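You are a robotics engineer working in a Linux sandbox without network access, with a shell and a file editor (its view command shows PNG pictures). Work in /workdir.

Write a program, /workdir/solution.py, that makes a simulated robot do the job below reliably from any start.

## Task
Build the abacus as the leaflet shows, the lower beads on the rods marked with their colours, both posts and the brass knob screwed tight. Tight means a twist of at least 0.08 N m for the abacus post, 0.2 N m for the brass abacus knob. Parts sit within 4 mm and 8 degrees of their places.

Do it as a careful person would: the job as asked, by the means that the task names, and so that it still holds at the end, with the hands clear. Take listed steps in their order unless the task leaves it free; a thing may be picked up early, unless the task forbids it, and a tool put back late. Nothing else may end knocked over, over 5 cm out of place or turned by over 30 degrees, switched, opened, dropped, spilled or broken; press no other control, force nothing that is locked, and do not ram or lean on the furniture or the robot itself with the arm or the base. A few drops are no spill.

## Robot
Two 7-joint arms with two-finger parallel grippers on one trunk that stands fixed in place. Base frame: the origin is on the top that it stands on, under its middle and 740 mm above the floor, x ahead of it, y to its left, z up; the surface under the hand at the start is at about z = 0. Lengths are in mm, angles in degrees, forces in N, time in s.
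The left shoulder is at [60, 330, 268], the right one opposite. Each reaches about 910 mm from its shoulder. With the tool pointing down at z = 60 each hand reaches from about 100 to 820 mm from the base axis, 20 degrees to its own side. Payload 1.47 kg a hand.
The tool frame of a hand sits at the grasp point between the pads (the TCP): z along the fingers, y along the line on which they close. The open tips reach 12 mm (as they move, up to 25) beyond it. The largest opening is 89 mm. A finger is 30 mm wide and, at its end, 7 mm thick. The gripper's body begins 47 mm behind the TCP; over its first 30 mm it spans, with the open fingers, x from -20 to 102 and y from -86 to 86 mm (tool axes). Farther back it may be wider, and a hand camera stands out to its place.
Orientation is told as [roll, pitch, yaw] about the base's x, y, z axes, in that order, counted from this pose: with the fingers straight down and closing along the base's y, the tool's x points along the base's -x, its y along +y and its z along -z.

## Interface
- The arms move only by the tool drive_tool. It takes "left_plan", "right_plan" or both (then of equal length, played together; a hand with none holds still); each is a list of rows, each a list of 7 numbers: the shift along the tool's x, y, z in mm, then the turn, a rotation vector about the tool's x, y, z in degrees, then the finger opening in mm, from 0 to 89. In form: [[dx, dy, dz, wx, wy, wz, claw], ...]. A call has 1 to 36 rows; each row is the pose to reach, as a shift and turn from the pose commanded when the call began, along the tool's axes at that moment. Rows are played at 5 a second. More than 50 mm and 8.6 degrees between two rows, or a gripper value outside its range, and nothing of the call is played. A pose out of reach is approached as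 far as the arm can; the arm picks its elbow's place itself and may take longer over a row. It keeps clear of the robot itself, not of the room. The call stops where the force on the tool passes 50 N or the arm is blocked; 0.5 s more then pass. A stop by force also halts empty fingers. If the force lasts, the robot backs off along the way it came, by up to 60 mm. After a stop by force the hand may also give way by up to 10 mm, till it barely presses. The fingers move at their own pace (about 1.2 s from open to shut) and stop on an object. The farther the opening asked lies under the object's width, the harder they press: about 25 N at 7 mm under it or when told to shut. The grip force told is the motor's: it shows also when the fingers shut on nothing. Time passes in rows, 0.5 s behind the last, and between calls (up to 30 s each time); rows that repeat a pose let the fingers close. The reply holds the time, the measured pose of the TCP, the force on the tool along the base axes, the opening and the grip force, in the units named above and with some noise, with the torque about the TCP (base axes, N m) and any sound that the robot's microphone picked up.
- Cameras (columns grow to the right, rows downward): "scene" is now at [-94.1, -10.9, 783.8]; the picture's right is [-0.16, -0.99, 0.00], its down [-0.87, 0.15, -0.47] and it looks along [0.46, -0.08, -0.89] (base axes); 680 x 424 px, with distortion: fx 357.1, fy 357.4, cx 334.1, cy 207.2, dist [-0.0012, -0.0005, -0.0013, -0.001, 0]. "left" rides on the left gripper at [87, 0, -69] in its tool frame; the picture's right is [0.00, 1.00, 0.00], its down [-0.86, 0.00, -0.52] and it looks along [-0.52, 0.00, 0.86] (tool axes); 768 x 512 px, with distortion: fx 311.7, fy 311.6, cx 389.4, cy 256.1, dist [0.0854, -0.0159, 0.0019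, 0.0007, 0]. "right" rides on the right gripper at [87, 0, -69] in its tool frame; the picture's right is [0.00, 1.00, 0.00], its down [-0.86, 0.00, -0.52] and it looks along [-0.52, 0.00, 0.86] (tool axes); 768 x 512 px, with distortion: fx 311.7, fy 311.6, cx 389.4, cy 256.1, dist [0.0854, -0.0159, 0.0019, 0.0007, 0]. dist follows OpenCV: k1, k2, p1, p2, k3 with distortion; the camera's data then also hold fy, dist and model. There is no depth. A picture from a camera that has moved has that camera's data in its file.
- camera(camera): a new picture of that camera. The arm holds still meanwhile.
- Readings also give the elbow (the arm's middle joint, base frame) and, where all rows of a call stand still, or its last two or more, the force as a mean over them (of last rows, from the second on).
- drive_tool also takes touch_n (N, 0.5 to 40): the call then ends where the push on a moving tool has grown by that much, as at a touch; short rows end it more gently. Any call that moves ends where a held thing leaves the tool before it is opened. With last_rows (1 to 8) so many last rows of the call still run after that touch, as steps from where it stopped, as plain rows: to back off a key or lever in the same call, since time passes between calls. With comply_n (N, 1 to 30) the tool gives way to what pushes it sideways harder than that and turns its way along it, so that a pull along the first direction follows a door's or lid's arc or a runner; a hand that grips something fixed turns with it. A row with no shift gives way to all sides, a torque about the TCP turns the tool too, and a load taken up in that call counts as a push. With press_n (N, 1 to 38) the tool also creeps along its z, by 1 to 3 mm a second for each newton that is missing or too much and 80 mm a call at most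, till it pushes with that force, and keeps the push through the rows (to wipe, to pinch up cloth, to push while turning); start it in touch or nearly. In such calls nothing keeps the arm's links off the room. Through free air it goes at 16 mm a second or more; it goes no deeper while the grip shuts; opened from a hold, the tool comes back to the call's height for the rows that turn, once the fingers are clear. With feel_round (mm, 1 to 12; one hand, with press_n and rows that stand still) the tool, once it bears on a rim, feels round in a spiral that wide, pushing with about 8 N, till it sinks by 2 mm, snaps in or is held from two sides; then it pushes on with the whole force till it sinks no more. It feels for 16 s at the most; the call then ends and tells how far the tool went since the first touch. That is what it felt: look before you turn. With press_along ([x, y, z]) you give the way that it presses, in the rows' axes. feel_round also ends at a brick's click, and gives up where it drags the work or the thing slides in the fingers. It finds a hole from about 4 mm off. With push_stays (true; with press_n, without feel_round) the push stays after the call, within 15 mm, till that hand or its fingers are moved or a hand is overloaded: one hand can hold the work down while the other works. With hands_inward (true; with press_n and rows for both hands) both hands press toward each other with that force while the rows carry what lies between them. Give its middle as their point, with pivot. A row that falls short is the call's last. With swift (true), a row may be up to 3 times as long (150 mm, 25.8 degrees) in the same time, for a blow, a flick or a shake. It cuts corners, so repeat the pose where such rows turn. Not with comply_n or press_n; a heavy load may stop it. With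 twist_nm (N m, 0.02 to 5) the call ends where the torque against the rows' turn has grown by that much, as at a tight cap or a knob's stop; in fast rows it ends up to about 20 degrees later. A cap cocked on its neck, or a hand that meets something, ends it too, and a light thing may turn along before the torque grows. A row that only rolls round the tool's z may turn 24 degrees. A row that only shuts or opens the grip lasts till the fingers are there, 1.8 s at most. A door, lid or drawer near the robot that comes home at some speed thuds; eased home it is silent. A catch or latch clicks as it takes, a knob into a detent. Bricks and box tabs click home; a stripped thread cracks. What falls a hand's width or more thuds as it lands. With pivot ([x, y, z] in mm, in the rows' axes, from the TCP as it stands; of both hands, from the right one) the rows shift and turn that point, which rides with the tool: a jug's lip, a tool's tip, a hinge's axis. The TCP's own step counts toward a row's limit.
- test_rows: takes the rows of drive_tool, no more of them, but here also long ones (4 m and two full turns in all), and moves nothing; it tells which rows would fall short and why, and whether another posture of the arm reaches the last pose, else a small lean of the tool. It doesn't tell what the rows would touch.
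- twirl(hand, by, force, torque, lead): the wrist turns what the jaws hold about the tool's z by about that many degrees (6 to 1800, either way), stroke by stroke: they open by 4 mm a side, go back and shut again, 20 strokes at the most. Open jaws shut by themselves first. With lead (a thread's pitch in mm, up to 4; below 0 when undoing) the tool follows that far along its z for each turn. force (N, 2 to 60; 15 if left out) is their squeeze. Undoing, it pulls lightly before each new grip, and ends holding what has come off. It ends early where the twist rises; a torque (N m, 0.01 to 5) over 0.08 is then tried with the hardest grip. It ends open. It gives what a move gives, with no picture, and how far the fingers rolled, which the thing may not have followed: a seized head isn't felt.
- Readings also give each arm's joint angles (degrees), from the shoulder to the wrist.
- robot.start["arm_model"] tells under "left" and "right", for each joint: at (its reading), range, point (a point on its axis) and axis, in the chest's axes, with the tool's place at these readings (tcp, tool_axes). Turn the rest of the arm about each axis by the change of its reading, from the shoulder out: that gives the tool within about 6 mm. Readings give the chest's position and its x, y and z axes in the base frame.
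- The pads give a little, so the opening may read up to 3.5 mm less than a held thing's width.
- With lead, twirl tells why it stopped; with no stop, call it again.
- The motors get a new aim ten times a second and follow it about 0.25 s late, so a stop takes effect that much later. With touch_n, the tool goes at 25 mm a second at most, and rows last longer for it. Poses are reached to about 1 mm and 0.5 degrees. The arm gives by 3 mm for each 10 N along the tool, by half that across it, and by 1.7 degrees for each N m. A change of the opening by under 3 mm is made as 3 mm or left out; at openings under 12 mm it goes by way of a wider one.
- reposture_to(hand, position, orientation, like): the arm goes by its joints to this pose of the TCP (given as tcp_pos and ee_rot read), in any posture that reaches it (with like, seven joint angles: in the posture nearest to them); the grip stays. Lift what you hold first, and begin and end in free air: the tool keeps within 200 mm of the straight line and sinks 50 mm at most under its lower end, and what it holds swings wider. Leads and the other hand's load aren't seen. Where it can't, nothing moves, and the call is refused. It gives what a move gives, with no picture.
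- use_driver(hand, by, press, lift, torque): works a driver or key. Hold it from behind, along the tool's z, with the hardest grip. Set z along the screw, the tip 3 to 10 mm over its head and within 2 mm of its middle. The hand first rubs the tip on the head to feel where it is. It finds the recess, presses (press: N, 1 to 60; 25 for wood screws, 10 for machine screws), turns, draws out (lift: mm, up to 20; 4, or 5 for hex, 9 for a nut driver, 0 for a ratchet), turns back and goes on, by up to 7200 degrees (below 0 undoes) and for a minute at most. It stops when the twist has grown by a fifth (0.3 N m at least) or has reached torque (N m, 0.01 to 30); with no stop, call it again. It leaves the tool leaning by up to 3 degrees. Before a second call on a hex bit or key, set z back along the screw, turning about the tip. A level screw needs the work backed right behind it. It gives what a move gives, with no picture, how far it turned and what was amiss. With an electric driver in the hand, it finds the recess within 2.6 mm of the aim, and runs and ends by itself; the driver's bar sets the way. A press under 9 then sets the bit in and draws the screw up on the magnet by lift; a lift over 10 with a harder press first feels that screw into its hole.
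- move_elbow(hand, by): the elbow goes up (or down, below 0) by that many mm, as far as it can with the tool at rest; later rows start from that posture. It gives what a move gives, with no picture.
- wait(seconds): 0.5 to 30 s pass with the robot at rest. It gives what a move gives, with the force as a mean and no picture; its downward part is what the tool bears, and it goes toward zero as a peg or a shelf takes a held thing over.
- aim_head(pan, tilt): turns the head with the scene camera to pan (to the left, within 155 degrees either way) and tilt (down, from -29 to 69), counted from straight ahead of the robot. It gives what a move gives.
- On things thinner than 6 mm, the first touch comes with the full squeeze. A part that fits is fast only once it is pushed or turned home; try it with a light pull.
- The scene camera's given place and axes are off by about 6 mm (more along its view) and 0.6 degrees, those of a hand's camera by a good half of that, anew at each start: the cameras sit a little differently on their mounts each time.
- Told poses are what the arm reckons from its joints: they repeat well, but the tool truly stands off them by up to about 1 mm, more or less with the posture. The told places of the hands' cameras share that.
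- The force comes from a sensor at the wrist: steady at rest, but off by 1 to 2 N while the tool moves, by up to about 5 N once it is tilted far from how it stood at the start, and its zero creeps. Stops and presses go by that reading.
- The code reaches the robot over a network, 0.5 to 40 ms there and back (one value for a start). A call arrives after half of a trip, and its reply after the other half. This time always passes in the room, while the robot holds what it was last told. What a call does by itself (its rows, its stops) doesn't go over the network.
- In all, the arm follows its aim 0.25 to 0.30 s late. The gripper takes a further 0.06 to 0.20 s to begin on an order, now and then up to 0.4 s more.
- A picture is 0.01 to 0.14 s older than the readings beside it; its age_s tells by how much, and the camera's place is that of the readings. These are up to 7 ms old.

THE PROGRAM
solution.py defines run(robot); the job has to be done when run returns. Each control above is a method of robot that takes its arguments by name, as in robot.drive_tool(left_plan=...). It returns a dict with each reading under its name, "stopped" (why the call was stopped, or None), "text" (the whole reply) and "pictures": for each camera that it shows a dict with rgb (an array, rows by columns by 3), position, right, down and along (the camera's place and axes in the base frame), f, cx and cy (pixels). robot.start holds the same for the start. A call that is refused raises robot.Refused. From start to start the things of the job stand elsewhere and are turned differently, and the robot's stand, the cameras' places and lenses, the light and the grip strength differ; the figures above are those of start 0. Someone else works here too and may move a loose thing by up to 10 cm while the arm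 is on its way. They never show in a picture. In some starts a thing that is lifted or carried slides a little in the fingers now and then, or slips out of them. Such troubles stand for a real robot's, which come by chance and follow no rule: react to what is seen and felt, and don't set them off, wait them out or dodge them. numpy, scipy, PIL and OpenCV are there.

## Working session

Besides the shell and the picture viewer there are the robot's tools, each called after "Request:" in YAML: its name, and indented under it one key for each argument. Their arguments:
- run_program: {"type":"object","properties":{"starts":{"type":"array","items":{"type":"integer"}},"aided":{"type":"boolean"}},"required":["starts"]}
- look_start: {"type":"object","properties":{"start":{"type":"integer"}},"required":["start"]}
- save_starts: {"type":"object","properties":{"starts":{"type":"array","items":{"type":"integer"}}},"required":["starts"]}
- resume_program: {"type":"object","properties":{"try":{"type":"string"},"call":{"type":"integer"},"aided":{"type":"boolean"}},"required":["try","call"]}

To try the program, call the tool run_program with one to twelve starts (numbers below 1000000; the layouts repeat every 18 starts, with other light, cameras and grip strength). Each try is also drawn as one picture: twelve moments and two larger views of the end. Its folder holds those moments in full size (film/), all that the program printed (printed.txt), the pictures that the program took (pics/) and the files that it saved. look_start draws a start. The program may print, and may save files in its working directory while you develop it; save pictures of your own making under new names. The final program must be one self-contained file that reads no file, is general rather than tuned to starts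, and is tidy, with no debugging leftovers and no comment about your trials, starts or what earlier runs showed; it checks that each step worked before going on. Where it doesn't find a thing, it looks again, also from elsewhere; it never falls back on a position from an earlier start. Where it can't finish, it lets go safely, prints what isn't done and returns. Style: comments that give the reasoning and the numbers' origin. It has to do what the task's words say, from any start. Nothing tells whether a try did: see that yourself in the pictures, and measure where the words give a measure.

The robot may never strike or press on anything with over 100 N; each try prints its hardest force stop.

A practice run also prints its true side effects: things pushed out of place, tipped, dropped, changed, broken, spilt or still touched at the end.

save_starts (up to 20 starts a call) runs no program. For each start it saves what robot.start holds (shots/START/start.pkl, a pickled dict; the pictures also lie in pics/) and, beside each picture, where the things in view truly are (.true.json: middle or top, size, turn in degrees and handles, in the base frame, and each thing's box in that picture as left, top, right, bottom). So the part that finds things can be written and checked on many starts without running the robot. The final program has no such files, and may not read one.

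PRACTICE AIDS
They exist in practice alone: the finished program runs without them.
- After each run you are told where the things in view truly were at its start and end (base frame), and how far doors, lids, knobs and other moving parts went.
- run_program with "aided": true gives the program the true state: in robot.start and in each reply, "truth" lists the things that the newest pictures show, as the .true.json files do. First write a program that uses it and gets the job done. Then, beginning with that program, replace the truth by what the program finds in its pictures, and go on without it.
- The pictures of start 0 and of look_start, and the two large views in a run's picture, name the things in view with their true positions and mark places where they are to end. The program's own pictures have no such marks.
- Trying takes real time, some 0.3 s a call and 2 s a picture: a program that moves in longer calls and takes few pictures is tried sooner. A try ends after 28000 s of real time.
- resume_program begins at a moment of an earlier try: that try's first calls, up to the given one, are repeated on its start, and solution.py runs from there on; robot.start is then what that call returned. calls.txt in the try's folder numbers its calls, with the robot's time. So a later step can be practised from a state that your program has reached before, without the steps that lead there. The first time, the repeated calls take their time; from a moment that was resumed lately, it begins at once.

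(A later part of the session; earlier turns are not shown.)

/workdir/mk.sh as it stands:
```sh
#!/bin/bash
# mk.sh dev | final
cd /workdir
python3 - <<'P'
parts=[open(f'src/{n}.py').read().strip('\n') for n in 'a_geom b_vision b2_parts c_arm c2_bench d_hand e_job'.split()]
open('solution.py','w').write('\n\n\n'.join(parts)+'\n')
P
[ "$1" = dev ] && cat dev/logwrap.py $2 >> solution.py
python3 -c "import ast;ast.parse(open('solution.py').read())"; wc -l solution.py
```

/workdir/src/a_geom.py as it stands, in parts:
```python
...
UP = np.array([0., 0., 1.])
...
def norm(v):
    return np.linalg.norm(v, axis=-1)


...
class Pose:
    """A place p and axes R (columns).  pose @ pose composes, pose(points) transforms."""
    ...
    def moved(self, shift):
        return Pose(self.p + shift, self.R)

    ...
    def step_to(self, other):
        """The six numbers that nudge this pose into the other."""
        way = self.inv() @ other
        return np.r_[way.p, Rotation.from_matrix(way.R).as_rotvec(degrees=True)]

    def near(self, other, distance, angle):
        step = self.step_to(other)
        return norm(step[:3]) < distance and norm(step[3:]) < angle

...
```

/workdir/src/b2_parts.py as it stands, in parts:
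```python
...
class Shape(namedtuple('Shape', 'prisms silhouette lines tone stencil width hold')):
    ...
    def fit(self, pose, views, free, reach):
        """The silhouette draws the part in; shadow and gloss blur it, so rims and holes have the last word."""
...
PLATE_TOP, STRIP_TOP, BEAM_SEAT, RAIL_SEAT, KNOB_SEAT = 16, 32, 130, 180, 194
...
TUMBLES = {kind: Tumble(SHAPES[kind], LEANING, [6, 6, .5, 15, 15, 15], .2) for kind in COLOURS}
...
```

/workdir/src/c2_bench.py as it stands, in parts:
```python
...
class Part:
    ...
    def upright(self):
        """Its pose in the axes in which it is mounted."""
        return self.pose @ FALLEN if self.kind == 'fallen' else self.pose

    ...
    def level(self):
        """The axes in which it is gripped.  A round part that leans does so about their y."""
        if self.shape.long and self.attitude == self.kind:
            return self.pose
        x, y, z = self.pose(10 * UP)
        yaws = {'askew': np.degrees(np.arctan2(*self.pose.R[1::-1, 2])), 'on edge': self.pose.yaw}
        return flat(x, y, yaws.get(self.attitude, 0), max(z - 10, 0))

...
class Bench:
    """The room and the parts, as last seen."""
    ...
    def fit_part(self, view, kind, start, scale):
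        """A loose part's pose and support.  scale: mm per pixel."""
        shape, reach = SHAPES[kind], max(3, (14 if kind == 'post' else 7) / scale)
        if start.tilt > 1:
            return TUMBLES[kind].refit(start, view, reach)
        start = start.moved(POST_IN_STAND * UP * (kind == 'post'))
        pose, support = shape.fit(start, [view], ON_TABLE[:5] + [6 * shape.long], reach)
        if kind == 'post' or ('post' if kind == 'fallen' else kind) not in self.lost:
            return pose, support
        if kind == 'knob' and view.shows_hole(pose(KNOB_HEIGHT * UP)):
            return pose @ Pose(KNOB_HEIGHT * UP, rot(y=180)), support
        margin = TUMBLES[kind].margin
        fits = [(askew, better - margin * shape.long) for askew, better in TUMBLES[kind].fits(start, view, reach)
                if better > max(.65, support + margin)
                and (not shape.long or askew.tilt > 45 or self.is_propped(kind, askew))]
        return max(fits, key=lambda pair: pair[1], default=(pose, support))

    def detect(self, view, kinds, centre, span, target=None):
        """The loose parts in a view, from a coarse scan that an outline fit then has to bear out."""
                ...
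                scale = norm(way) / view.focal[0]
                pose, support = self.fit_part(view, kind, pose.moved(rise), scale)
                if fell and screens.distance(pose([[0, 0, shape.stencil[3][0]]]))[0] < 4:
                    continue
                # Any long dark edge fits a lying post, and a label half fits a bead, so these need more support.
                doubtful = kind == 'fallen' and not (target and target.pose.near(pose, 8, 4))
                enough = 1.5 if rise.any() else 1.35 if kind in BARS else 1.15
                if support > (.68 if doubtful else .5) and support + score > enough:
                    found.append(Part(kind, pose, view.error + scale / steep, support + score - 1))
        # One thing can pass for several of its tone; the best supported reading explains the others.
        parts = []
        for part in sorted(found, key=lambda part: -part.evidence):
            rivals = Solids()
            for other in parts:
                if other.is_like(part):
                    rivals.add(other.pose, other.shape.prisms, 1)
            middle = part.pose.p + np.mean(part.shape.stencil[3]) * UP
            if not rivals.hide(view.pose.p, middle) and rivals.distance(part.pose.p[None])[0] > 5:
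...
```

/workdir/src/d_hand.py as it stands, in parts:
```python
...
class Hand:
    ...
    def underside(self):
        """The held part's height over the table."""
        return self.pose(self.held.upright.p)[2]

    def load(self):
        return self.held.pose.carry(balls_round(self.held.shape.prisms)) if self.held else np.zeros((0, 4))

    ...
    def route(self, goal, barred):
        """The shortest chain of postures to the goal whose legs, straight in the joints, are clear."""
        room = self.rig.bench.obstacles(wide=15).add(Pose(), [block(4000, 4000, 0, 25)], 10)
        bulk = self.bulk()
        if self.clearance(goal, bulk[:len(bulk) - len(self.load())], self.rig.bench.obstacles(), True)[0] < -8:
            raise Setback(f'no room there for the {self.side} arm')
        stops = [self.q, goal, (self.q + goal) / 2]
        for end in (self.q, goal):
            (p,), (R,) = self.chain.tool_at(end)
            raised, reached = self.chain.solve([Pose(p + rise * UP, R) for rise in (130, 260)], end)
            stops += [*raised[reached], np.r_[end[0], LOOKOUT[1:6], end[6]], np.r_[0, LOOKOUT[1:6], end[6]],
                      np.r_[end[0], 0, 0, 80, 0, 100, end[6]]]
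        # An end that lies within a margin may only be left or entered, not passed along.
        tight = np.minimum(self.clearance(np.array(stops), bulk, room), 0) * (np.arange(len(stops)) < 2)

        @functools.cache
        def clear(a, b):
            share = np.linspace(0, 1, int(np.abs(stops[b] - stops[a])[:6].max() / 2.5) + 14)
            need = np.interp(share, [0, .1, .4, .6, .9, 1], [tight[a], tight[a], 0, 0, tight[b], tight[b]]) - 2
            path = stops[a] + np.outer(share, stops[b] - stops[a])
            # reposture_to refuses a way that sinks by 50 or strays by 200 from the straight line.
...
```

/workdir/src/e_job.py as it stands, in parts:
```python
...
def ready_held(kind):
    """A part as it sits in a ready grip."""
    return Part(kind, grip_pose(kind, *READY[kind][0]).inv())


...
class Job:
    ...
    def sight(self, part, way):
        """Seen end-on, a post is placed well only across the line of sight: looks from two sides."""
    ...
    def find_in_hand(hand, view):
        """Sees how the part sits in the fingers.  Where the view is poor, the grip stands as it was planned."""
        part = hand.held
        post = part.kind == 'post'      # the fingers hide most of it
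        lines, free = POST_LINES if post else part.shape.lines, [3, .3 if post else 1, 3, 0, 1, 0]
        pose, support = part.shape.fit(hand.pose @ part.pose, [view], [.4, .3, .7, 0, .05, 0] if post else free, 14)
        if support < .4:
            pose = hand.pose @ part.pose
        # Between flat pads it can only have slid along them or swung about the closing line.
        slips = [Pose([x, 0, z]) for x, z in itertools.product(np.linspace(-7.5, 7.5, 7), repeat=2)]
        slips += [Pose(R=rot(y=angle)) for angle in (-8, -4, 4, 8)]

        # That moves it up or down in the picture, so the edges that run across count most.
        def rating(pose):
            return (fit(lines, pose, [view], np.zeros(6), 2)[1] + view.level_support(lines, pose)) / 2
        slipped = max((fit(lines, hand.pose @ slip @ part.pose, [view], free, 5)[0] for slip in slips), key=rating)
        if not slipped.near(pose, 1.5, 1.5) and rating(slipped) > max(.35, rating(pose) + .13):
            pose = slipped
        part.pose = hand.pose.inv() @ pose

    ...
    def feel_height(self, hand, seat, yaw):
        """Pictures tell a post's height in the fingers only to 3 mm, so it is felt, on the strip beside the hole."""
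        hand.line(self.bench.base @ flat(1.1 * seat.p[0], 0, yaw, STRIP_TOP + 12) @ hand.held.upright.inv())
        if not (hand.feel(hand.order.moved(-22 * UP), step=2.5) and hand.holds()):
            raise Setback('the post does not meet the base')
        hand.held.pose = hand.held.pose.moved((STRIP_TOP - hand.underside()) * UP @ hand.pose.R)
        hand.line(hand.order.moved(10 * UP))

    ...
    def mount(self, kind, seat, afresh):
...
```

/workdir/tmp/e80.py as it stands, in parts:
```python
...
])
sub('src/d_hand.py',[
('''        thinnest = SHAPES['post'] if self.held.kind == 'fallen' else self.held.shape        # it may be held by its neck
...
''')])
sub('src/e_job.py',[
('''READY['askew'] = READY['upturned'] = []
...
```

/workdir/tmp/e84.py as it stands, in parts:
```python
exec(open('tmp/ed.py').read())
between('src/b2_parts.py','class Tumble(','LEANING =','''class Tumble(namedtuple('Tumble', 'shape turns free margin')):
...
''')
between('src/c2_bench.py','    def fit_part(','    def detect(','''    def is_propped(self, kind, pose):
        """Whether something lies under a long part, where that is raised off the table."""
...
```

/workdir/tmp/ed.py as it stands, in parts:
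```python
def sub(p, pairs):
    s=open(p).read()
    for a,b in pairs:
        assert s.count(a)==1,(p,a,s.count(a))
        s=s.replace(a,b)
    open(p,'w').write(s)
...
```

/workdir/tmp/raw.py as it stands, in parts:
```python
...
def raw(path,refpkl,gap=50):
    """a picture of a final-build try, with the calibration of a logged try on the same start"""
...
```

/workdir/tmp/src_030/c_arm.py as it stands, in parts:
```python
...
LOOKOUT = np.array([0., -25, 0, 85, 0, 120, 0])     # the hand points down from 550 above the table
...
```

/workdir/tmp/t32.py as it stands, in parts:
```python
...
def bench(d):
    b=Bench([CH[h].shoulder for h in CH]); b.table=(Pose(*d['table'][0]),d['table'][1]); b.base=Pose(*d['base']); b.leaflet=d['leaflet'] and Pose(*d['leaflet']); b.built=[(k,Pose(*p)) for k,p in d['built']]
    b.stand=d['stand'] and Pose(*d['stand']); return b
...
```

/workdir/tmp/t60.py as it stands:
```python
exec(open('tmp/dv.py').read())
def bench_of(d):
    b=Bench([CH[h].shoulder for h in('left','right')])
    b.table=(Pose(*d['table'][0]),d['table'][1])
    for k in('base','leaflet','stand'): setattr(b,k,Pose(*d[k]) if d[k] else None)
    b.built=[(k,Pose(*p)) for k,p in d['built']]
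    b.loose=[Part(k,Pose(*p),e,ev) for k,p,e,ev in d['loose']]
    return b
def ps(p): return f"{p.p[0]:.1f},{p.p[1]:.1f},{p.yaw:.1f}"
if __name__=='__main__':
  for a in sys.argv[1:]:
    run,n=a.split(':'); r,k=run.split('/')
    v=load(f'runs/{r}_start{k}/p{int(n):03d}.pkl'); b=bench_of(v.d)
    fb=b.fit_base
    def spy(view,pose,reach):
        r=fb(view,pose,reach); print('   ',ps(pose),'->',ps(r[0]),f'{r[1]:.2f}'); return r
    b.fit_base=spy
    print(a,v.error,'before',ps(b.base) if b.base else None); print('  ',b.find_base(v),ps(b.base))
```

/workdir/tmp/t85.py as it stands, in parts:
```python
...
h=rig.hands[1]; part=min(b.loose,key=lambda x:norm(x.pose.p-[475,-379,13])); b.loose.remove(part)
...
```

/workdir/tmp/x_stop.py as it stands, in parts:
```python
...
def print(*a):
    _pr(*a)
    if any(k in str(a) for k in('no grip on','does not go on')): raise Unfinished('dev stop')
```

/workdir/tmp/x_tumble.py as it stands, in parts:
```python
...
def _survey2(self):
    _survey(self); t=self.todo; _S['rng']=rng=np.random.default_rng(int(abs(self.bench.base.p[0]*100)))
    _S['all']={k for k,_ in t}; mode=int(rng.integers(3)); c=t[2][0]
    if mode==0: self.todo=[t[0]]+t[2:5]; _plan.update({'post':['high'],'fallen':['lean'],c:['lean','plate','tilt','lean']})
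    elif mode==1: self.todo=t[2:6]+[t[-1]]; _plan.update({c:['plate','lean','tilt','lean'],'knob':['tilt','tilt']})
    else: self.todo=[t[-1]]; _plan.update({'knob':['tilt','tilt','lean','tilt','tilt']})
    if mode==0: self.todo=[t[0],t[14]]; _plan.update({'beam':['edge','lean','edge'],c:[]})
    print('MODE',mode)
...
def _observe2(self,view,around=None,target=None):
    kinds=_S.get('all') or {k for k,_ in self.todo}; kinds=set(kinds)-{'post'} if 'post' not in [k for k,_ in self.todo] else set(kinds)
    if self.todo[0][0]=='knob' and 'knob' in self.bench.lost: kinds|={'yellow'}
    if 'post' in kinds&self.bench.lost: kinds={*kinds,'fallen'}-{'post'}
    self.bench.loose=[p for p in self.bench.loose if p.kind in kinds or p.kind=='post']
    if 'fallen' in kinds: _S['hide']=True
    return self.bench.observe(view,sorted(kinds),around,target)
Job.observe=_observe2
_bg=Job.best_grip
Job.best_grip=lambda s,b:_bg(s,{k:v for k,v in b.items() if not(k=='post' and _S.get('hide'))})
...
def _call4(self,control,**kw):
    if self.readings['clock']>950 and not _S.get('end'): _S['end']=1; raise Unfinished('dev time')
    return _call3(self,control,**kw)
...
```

```bash
cd /workdir; cat > tmp/e86.py <<'E'
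exec(open('tmp/ed.py').read())
sub('src/d_hand.py',[
("""                      np.r_[end[0], 0, 0, 80, 0, 100, end[6]]]
""","""                      np.r_[end[0], 0, 0, 80, 0, 100, end[6]], (end + LOOKOUT) / 2]
"""),
("        stops = [self.q, goal, (self.q + goal) / 2]\n","        stops = [self.q, goal, (self.q + goal) / 2, LOOKOUT]\n"),
])
sub('src/e_job.py',[
("""        pose, support = part.shape.fit(hand.pose @ part.pose, [view], [.4, .3, .7, 0, .05, 0] if post else free, 14)
""","""        # Along the line of sight a post's outline tells less than the grip does.
        planned = {'post': [.4, .3, .7, 0, .05, 0], 'fallen': [3, .3, .1, 0, .05, 0]}.get(part.kind, free)
        pose, support = part.shape.fit(hand.pose @ part.pose, [view], planned, 14)
"""),
("""        hand.held.pose = hand.held.pose.moved((STRIP_TOP - hand.underside()) * UP @ hand.pose.R)
""","""        # Where the camera has seen the stud, that lies on the line of sight.
        way = hand.held.upright.p - hand.mount.p if hand.held.kind == 'fallen' else UP
        hand.held.pose = hand.held.pose.moved((STRIP_TOP - hand.underside()) * way / (hand.pose.R @ way)[2])
"""),
])
E
python3 tmp/e86.py; python3 tmp/t85.py | tail -4; cat > tmp/t87.py <<'E'
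exec(open('tmp/raw.py').read())
class H: pass
for d in sorted(glob.glob('runs/03[0-2]_*')+glob.glob('runs/02[0-9]_*')):
    import re
    if not os.path.exists(d+'/log.txt'): continue
    L=open(d+'/log.txt').read()
    if 'fallen' not in L: continue
    last=None
    for n in re.findall(r'PIC (\d+) \w+ measure',L):
        f=f'{d}/p{int(n):03d}.pkl'
        if not os.path.exists(f): continue
        D=pickle.load(open(f,'rb'))
        if not(D['held'] and D['held'][0]=='fallen'): last=None; continue
        v=load(f); h=H(); h.pose=v.tool; h.held=Part('fallen',last or Pose(*D['held'][1])); b=h.held.upright
        Job.find_in_hand(h,v); last=h.held.pose; a=h.held.upright
        print(d[5:],n,'stud moved',b.step_to(a).round(1),'from ready',ready_held('fallen').upright.step_to(a).round(1))
E
python3 tmp/t87.py
```

```text
goal [ 459.67 -408.63  256.55] [-14.39 -13.84  15.34 129.31 -24.55  66.36 -79.05]
[array([ 29.2 ,  -8.15, -44.4 , 122.65, -35.3 ,  46.55, -68.6 ]), array([-14.39, -13.84,  15.34, 129.31, -24.55,  66.36, -79.05])]
[array([-14.39, -13.84,  15.34, 129.31, -24.55,  66.36, -79.05])]
[48.64] [ 48.64  61.69  78.31  97.19 117.53 124.55 124.55 124.56 124.56 124.56 124.56 124.56 124.55 124.55 124.54]
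022_start17 43 stud moved [ 0.   0.  -0.7 -0.  -0.   0. ] from ready [-0.2  0.  -0.6  0.  -0.   0. ]
022_start17 44 stud moved [ 0.  -0.  -0.1  0.  -0.   0. ] from ready [-0.2 -0.  -0.7  0.  -0.   0. ]
022_start2 28 stud moved [ 0.  -0.   0.2  0.  -0.   0. ] from ready [ 0.1 -0.   0.4  0.  -0.   0. ]
022_start2 29 stud moved [ 0.  -0.   0.2 -0.  -0.  -0. ] from ready [ 0.1 -0.1  0.6 -0.  -0.  -0. ]
023_start9 29 stud moved [ 0.   0.   1.2 -0.  -0.   0. ] from ready [-0.1  0.   1.2 -0.  -0.   0. ]
023_start9 30 stud moved [ 0. -0. -0.  0. -0. -0.] from ready [-0.1  0.   1.2  0.  -0.   0. ]
024_start35 28 stud moved [ 0.   0.   0.2  0.  -0.  -0. ] from ready [-0.5  0.   0.3 -0.  -0.   0. ]
024_start35 29 stud moved [-0.   0.  -0.3 -0.   0.  -0. ] from ready [-0.5  0.   0.  -0.  -0.   0. ]
031_start1 27 stud moved [0.  0.1 0.1 0.  0.  0. ] from ready [-0.1  0.1  0.5 -0.   0.   0. ]
031_start1 28 stud moved [-0.  -0.  -0.3  0.   0.   0. ] from ready [-0.1  0.1  0.2  0.   0.   0. ]
031_start10 34 stud moved [ 0.   0.   0.1 -0.  -0.  -0. ] from ready [-0.4  0.  -0.1  0.  -0.   0. ]
031_start10 35 stud moved [ 0.   0.1  0.1  0.  -0.  -0. ] from ready [-0.4  0.1  0.   0.  -0.  -0. ]
031_start4 24 stud moved [-9.2  0.1 -4.9 -0.   0.8  0. ] from ready [-9.4  0.1 -4.5  0.   0.8 -0. ]
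031_start4 25 stud moved [-0.   0.  -0.3  0.   0.   0. ] from ready [-9.4  0.1 -4.8  0.   0.8 -0. ]
031_start4 26 stud moved [-0.  -0.1 -1.1  0.   0.  -0. ] from ready [-9.4  0.1 -5.8  0.   0.8 -0. ]
031_start4 27 stud moved [-0.   0.  -0.2  0.   0.   0. ] from ready [-9.4  0.1 -6.   0.   0.8 -0. ]
031_start5 30 stud moved [ 0.  -0.1 -2.4 -0.  -0.   0. ] from ready [-0.1 -0.1 -2.4 -0.  -0.   0. ]
031_start5 31 stud moved [ 0.  -0.  -0.1  0.  -0.   0. ] from ready [-0.1 -0.1 -2.5  0.  -0.   0. ]
031_start7 25 stud moved [-11.    0.    0.7  -0.    1.    0. ] from ready [-10.5   0.    0.9  -0.    1.    0. ]
031_start7 26 stud moved [ 0.  -0.1  0.2 -0.  -0.  -0. ] from ready [-10.5  -0.1   1.1  -0.    1.    0. ]
031_start7 27 stud moved [-8.4 -0.1 -1.5 -0.   0.5 -0. ] from ready [-18.9  -0.2  -0.3  -0.    1.5   0. ]
031_start7 28 stud moved [ 0.  -0.   0.3  0.  -0.   0. ] from ready [-18.9  -0.2   0.   -0.    1.5   0. ]
031_start7 29 stud moved [ 0.   0.2 -0.   0.   0.  -0. ] from ready [-18.9  -0.   -0.   -0.    1.5  -0. ]
031_start7 30 stud moved [ 0.  -0.   0.1 -0.   0.   0. ] from ready [-18.9  -0.    0.1  -0.    1.5   0. ]
031_start7 31 stud moved [-0.   0.1 -1.4 -0.   0.  -0. ] from ready [-18.9   0.1  -1.3  -0.    1.5  -0. ]
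031_start7 32 stud moved [-0.  -0.1 -0.7 -0.   0.   0. ] from ready [-18.9  -0.   -2.1  -0.    1.5   0. ]
031_start7 33 stud moved [-0.   0.   0.3 -0.   0.   0. ] from ready [-18.9   0.   -1.8  -0.    1.5   0. ]
031_start7 34 stud moved [-0.   0.1 -0.2 -0.   0.   0. ] from ready [-18.9   0.1  -2.   -0.    1.5   0. ]
032_start5 35 stud moved [ 0. -0.  1. -0. -0.  0.] from ready [-0.3 -0.   1.5 -0.  -0.   0. ]
032_start5 36 stud moved [ 0.  -0.1  0.  -0.  -0.   0. ] from ready [-0.3 -0.1  1.5 -0.  -0.   0. ]
032_start5 37 stud moved [-0.  -1.  -1.7  0.   0.   0. ] from ready [-0.3 -1.  -0.2 -0.  -0.   0. ]
032_start5 38 stud moved [-0.  -0.1 -0.1  0.   0.   0. ] from ready [-0.3 -1.2 -0.3 -0.  -0.   0. ]
032_start5 39 stud moved [-7.1 -0.1 -0.5 -0.   0.3 -0. ] from ready [-7.4 -1.2 -0.8 -0.   0.3 -0. ]
032_start5 40 stud moved [-0.   0.1  0.   0.   0.   0. ] from ready [-7.4 -1.1 -0.8 -0.   0.3  0. ]
```

```bash
cd /workdir; cat > tmp/t88.py <<'E'
exec(open('tmp/raw.py').read())
def s(p): return f"{p.attitude} t{p.pose.tilt:.0f} dir{p.level.yaw:.0f} {p.level.p.round(0)} ev{p.evidence:.2f}"
def seq(d,kind,ns,c,lost=None):
    target=None
    for n in ns:
        v=load(f'{d}/p{n:03d}.pkl'); b=bench_of(v.d); b.lost={lost or kind}; t=time.time()
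        r=b.detect(v,[kind],np.array(c),(190,190),target); near=[p for p in r if norm(p.level.p[:2]-c)<40]
        target=near[0] if near else target
        print(d[5:],n,[s(p) for p in near],len(r)-len(near),f'{time.time()-t:.1f}s',flush=True)
seq('runs/032_start0','fallen',range(15,22),(597,-303),'post')
seq('runs/032_start5','fallen',(31,32),(359,-364),'post')
seq('runs/032_start10','knob',(18,20,22,23,24),(260,77))
seq('runs/032_start2','knob',(85,86,87),(295,39))
seq('runs/032_start7','knob',(82,83,84),(378,281))
seq('runs/032_start9','knob',(53,54),(380,0))
seq('runs/032_start1','knob',(62,63,64,65),(258,6))
seq('runs/032_start3','knob',(26,29,30,31),(320,-450))
seq('runs/032_start8','green',(83,84,85,86),(516,-175))
E
python3 tmp/t88.py
```

```text
032_start0 15 ['fallen t0 dir109 [ 596. -304.    0.] ev0.54'] 0 4.6s
032_start0 16 ['fallen t0 dir109 [ 596. -307.    0.] ev0.32'] 0 27.5s
032_start0 17 ['fallen t0 dir107 [ 597. -301.    0.] ev0.48'] 0 17.3s
032_start0 18 ['fallen t0 dir106 [ 593. -305.    0.] ev0.32'] 0 16.9s
032_start0 19 ['fallen t0 dir107 [ 598. -304.    0.] ev0.49'] 0 14.4s
032_start0 20 ['fallen t0 dir107 [ 597. -303.    0.] ev0.32'] 0 14.7s
032_start0 21 ['fallen t0 dir106 [ 597. -303.    0.] ev0.47'] 0 21.3s
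032_start5 31 ['fallen t0 dir-64 [ 361. -360.    0.] ev0.39'] 1 14.7s
032_start5 32 [] 0 23.6s
032_start10 18 [] 0 0.7s
032_start10 20 ['askew t90 dir119 [260.  76.   4.] ev0.95'] 0 1.0s
032_start10 22 ['askew t90 dir121 [260.  76.   4.] ev1.06'] 0 1.4s
032_start10 23 ['askew t90 dir120 [260.  76.   4.] ev0.83'] 0 0.8s
032_start10 24 ['askew t90 dir121 [260.  76.   4.] ev1.02'] 1 1.3s
032_start2 85 ['askew t90 dir5 [297.  39.   4.] ev0.86'] 0 0.5s
032_start2 86 ['askew t90 dir3 [296.  39.   4.] ev0.45'] 2 1.3s
032_start2 87 ['askew t90 dir4 [297.  39.   4.] ev0.88'] 1 1.4s
032_start7 82 ['askew t90 dir65 [379. 282.   4.] ev0.90'] 0 0.3s
032_start7 83 ['askew t90 dir61 [378. 282.   4.] ev0.41'] 1 1.0s
032_start7 84 ['askew t90 dir59 [379. 282.   4.] ev0.93'] 1 0.7s
032_start9 53 ['askew t90 dir-124 [380.   0.   4.] ev0.25'] 0 0.5s
032_start9 54 ['askew t90 dir-123 [380.   0.   4.] ev0.60'] 0 1.0s
032_start1 62 ['askew t90 dir116 [258.   6.   4.] ev0.91'] 0 0.7s
032_start1 63 ['askew t90 dir-61 [259.   6.   4.] ev0.92'] 0 1.1s
032_start1 64 ['askew t90 dir-58 [258.   8.   4.] ev0.98'] 0 1.1s
032_start1 65 ['askew t90 dir-63 [258.   6.   4.] ev0.92'] 0 1.1s
032_start3 26 [] 0 0.4s
032_start3 29 ['knob t0 dir0 [ 322. -449.    0.] ev0.21'] 1 0.7s
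032_start3 30 ['knob t0 dir0 [ 322. -451.    0.] ev0.45'] 0 1.1s
032_start3 31 ['knob t0 dir0 [ 319. -452.    0.] ev0.35'] 0 0.7s
032_start8 83 ['askew t61 dir-148 [ 519. -173.    8.] ev0.56'] 0 2.1s
032_start8 84 ['askew t78 dir-143 [ 518. -175.    8.] ev0.82'] 0 2.2s
032_start8 85 ['askew t73 dir-140 [ 520. -173.    8.] ev0.55'] 0 2.3s
032_start8 86 ['askew t79 dir-144 [ 518. -175.    8.] ev0.81'] 0 2.1s
```

```bash
cd /workdir; cat > tmp/e89.py <<'E'
exec(open('tmp/ed.py').read())
sub('src/c2_bench.py',[
('''        margin = TUMBLES[kind].margin
        fits = [(askew, better - margin * shape.long) for askew, better in TUMBLES[kind].fits(start, view, reach)
                if better > max(.65, support + margin)
''','''        fits = [(askew, better) for askew, better in TUMBLES[kind].fits(start, view, reach)
                if better > max(.65, support + TUMBLES[kind].margin)
'''),
('''                    found.append(Part(kind, pose, view.error + scale / steep, support + score - 1))
''','''                    support -= TUMBLES[kind].margin if long and pose.tilt > 1 else 0    # flat fits from other starts
                    found.append(Part(kind, pose, view.error + scale / steep, support + score - 1))
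'''),
])
sub('tmp/x_tumble.py',[
("mode=int(rng.integers(3))","mode=[0,3,2,0,3,2,1,0][int(rng.integers(8))]; _S['yel']=[p.pose.p for p in self.bench.loose if p.kind=='yellow' and p.evidence>1]"),
("    else: self.todo=[t[-1]]; _plan.update({'knob':['tilt','tilt','lean','tilt','tilt']})","    elif mode==3: self.todo=[t[14]]; _plan.update({'beam':['edge','lean','edge','edge']})\n    else: self.todo=[t[-1]]; _plan.update({'knob':['tilt','tilt','tilt','tilt']})"),
("self.todo=[t[0],t[14]]; _plan.update({'beam':['edge','lean','edge'],c:[]})","self.todo=[t[0]]; _plan.update({c:[]})"),
("    if self.todo[0][0]=='knob' and 'knob' in self.bench.lost: kinds|={'yellow'}\n",""),
("'clock']>950","'clock']>900"),
("_bg=Job.best_grip","_det=Bench.detect\nBench.detect=lambda s,*a:[p for p in _det(s,*a) if p.kind!='knob' or not any(norm((p.pose.p-y)[:2])<26 for y in _S.get('yel',[]))]\nimport warnings; warnings.simplefilter('ignore')\n_bg=Job.best_grip"),
])
E
python3 tmp/e89.py; sed -i "s/^seq('runs\/032_start\(0\|10\|2\|7\|9\|1\|3\|8\)'.*//" tmp/t88.py; python3 tmp/t88.py;  awk 'length>120' src/*.py; ./mk.sh dev tmp/x_tumble.py
```

```text
032_start5 31 ['fallen t0 dir-64 [ 361. -360.    0.] ev0.39'] 1 13.4s
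032_start5 32 ['fallen t9 dir116 [ 359. -364.    8.] ev0.37'] 0 24.0s
                starts.append((max([.7] + [x for x, pose in starts if norm(pose.p - target.level.p) < 30]), target.pose))
1990 solution.py
```

```bash
cd /workdir; python3 - <<'E'
exec(open('tmp/ed.py').read())
sub('src/c2_bench.py',[("""                starts.append((max([.7] + [x for x, pose in starts if norm(pose.p - target.level.p) < 30]), target.pose))
""","""                scores = [score for score, pose in starts if norm(pose.p - target.level.p) < 30]
                starts.append((max(scores, default=.7), target.pose))
""")])
E
./mk.sh dev tmp/x_tumble.py
```

```text
1991 solution.py
```

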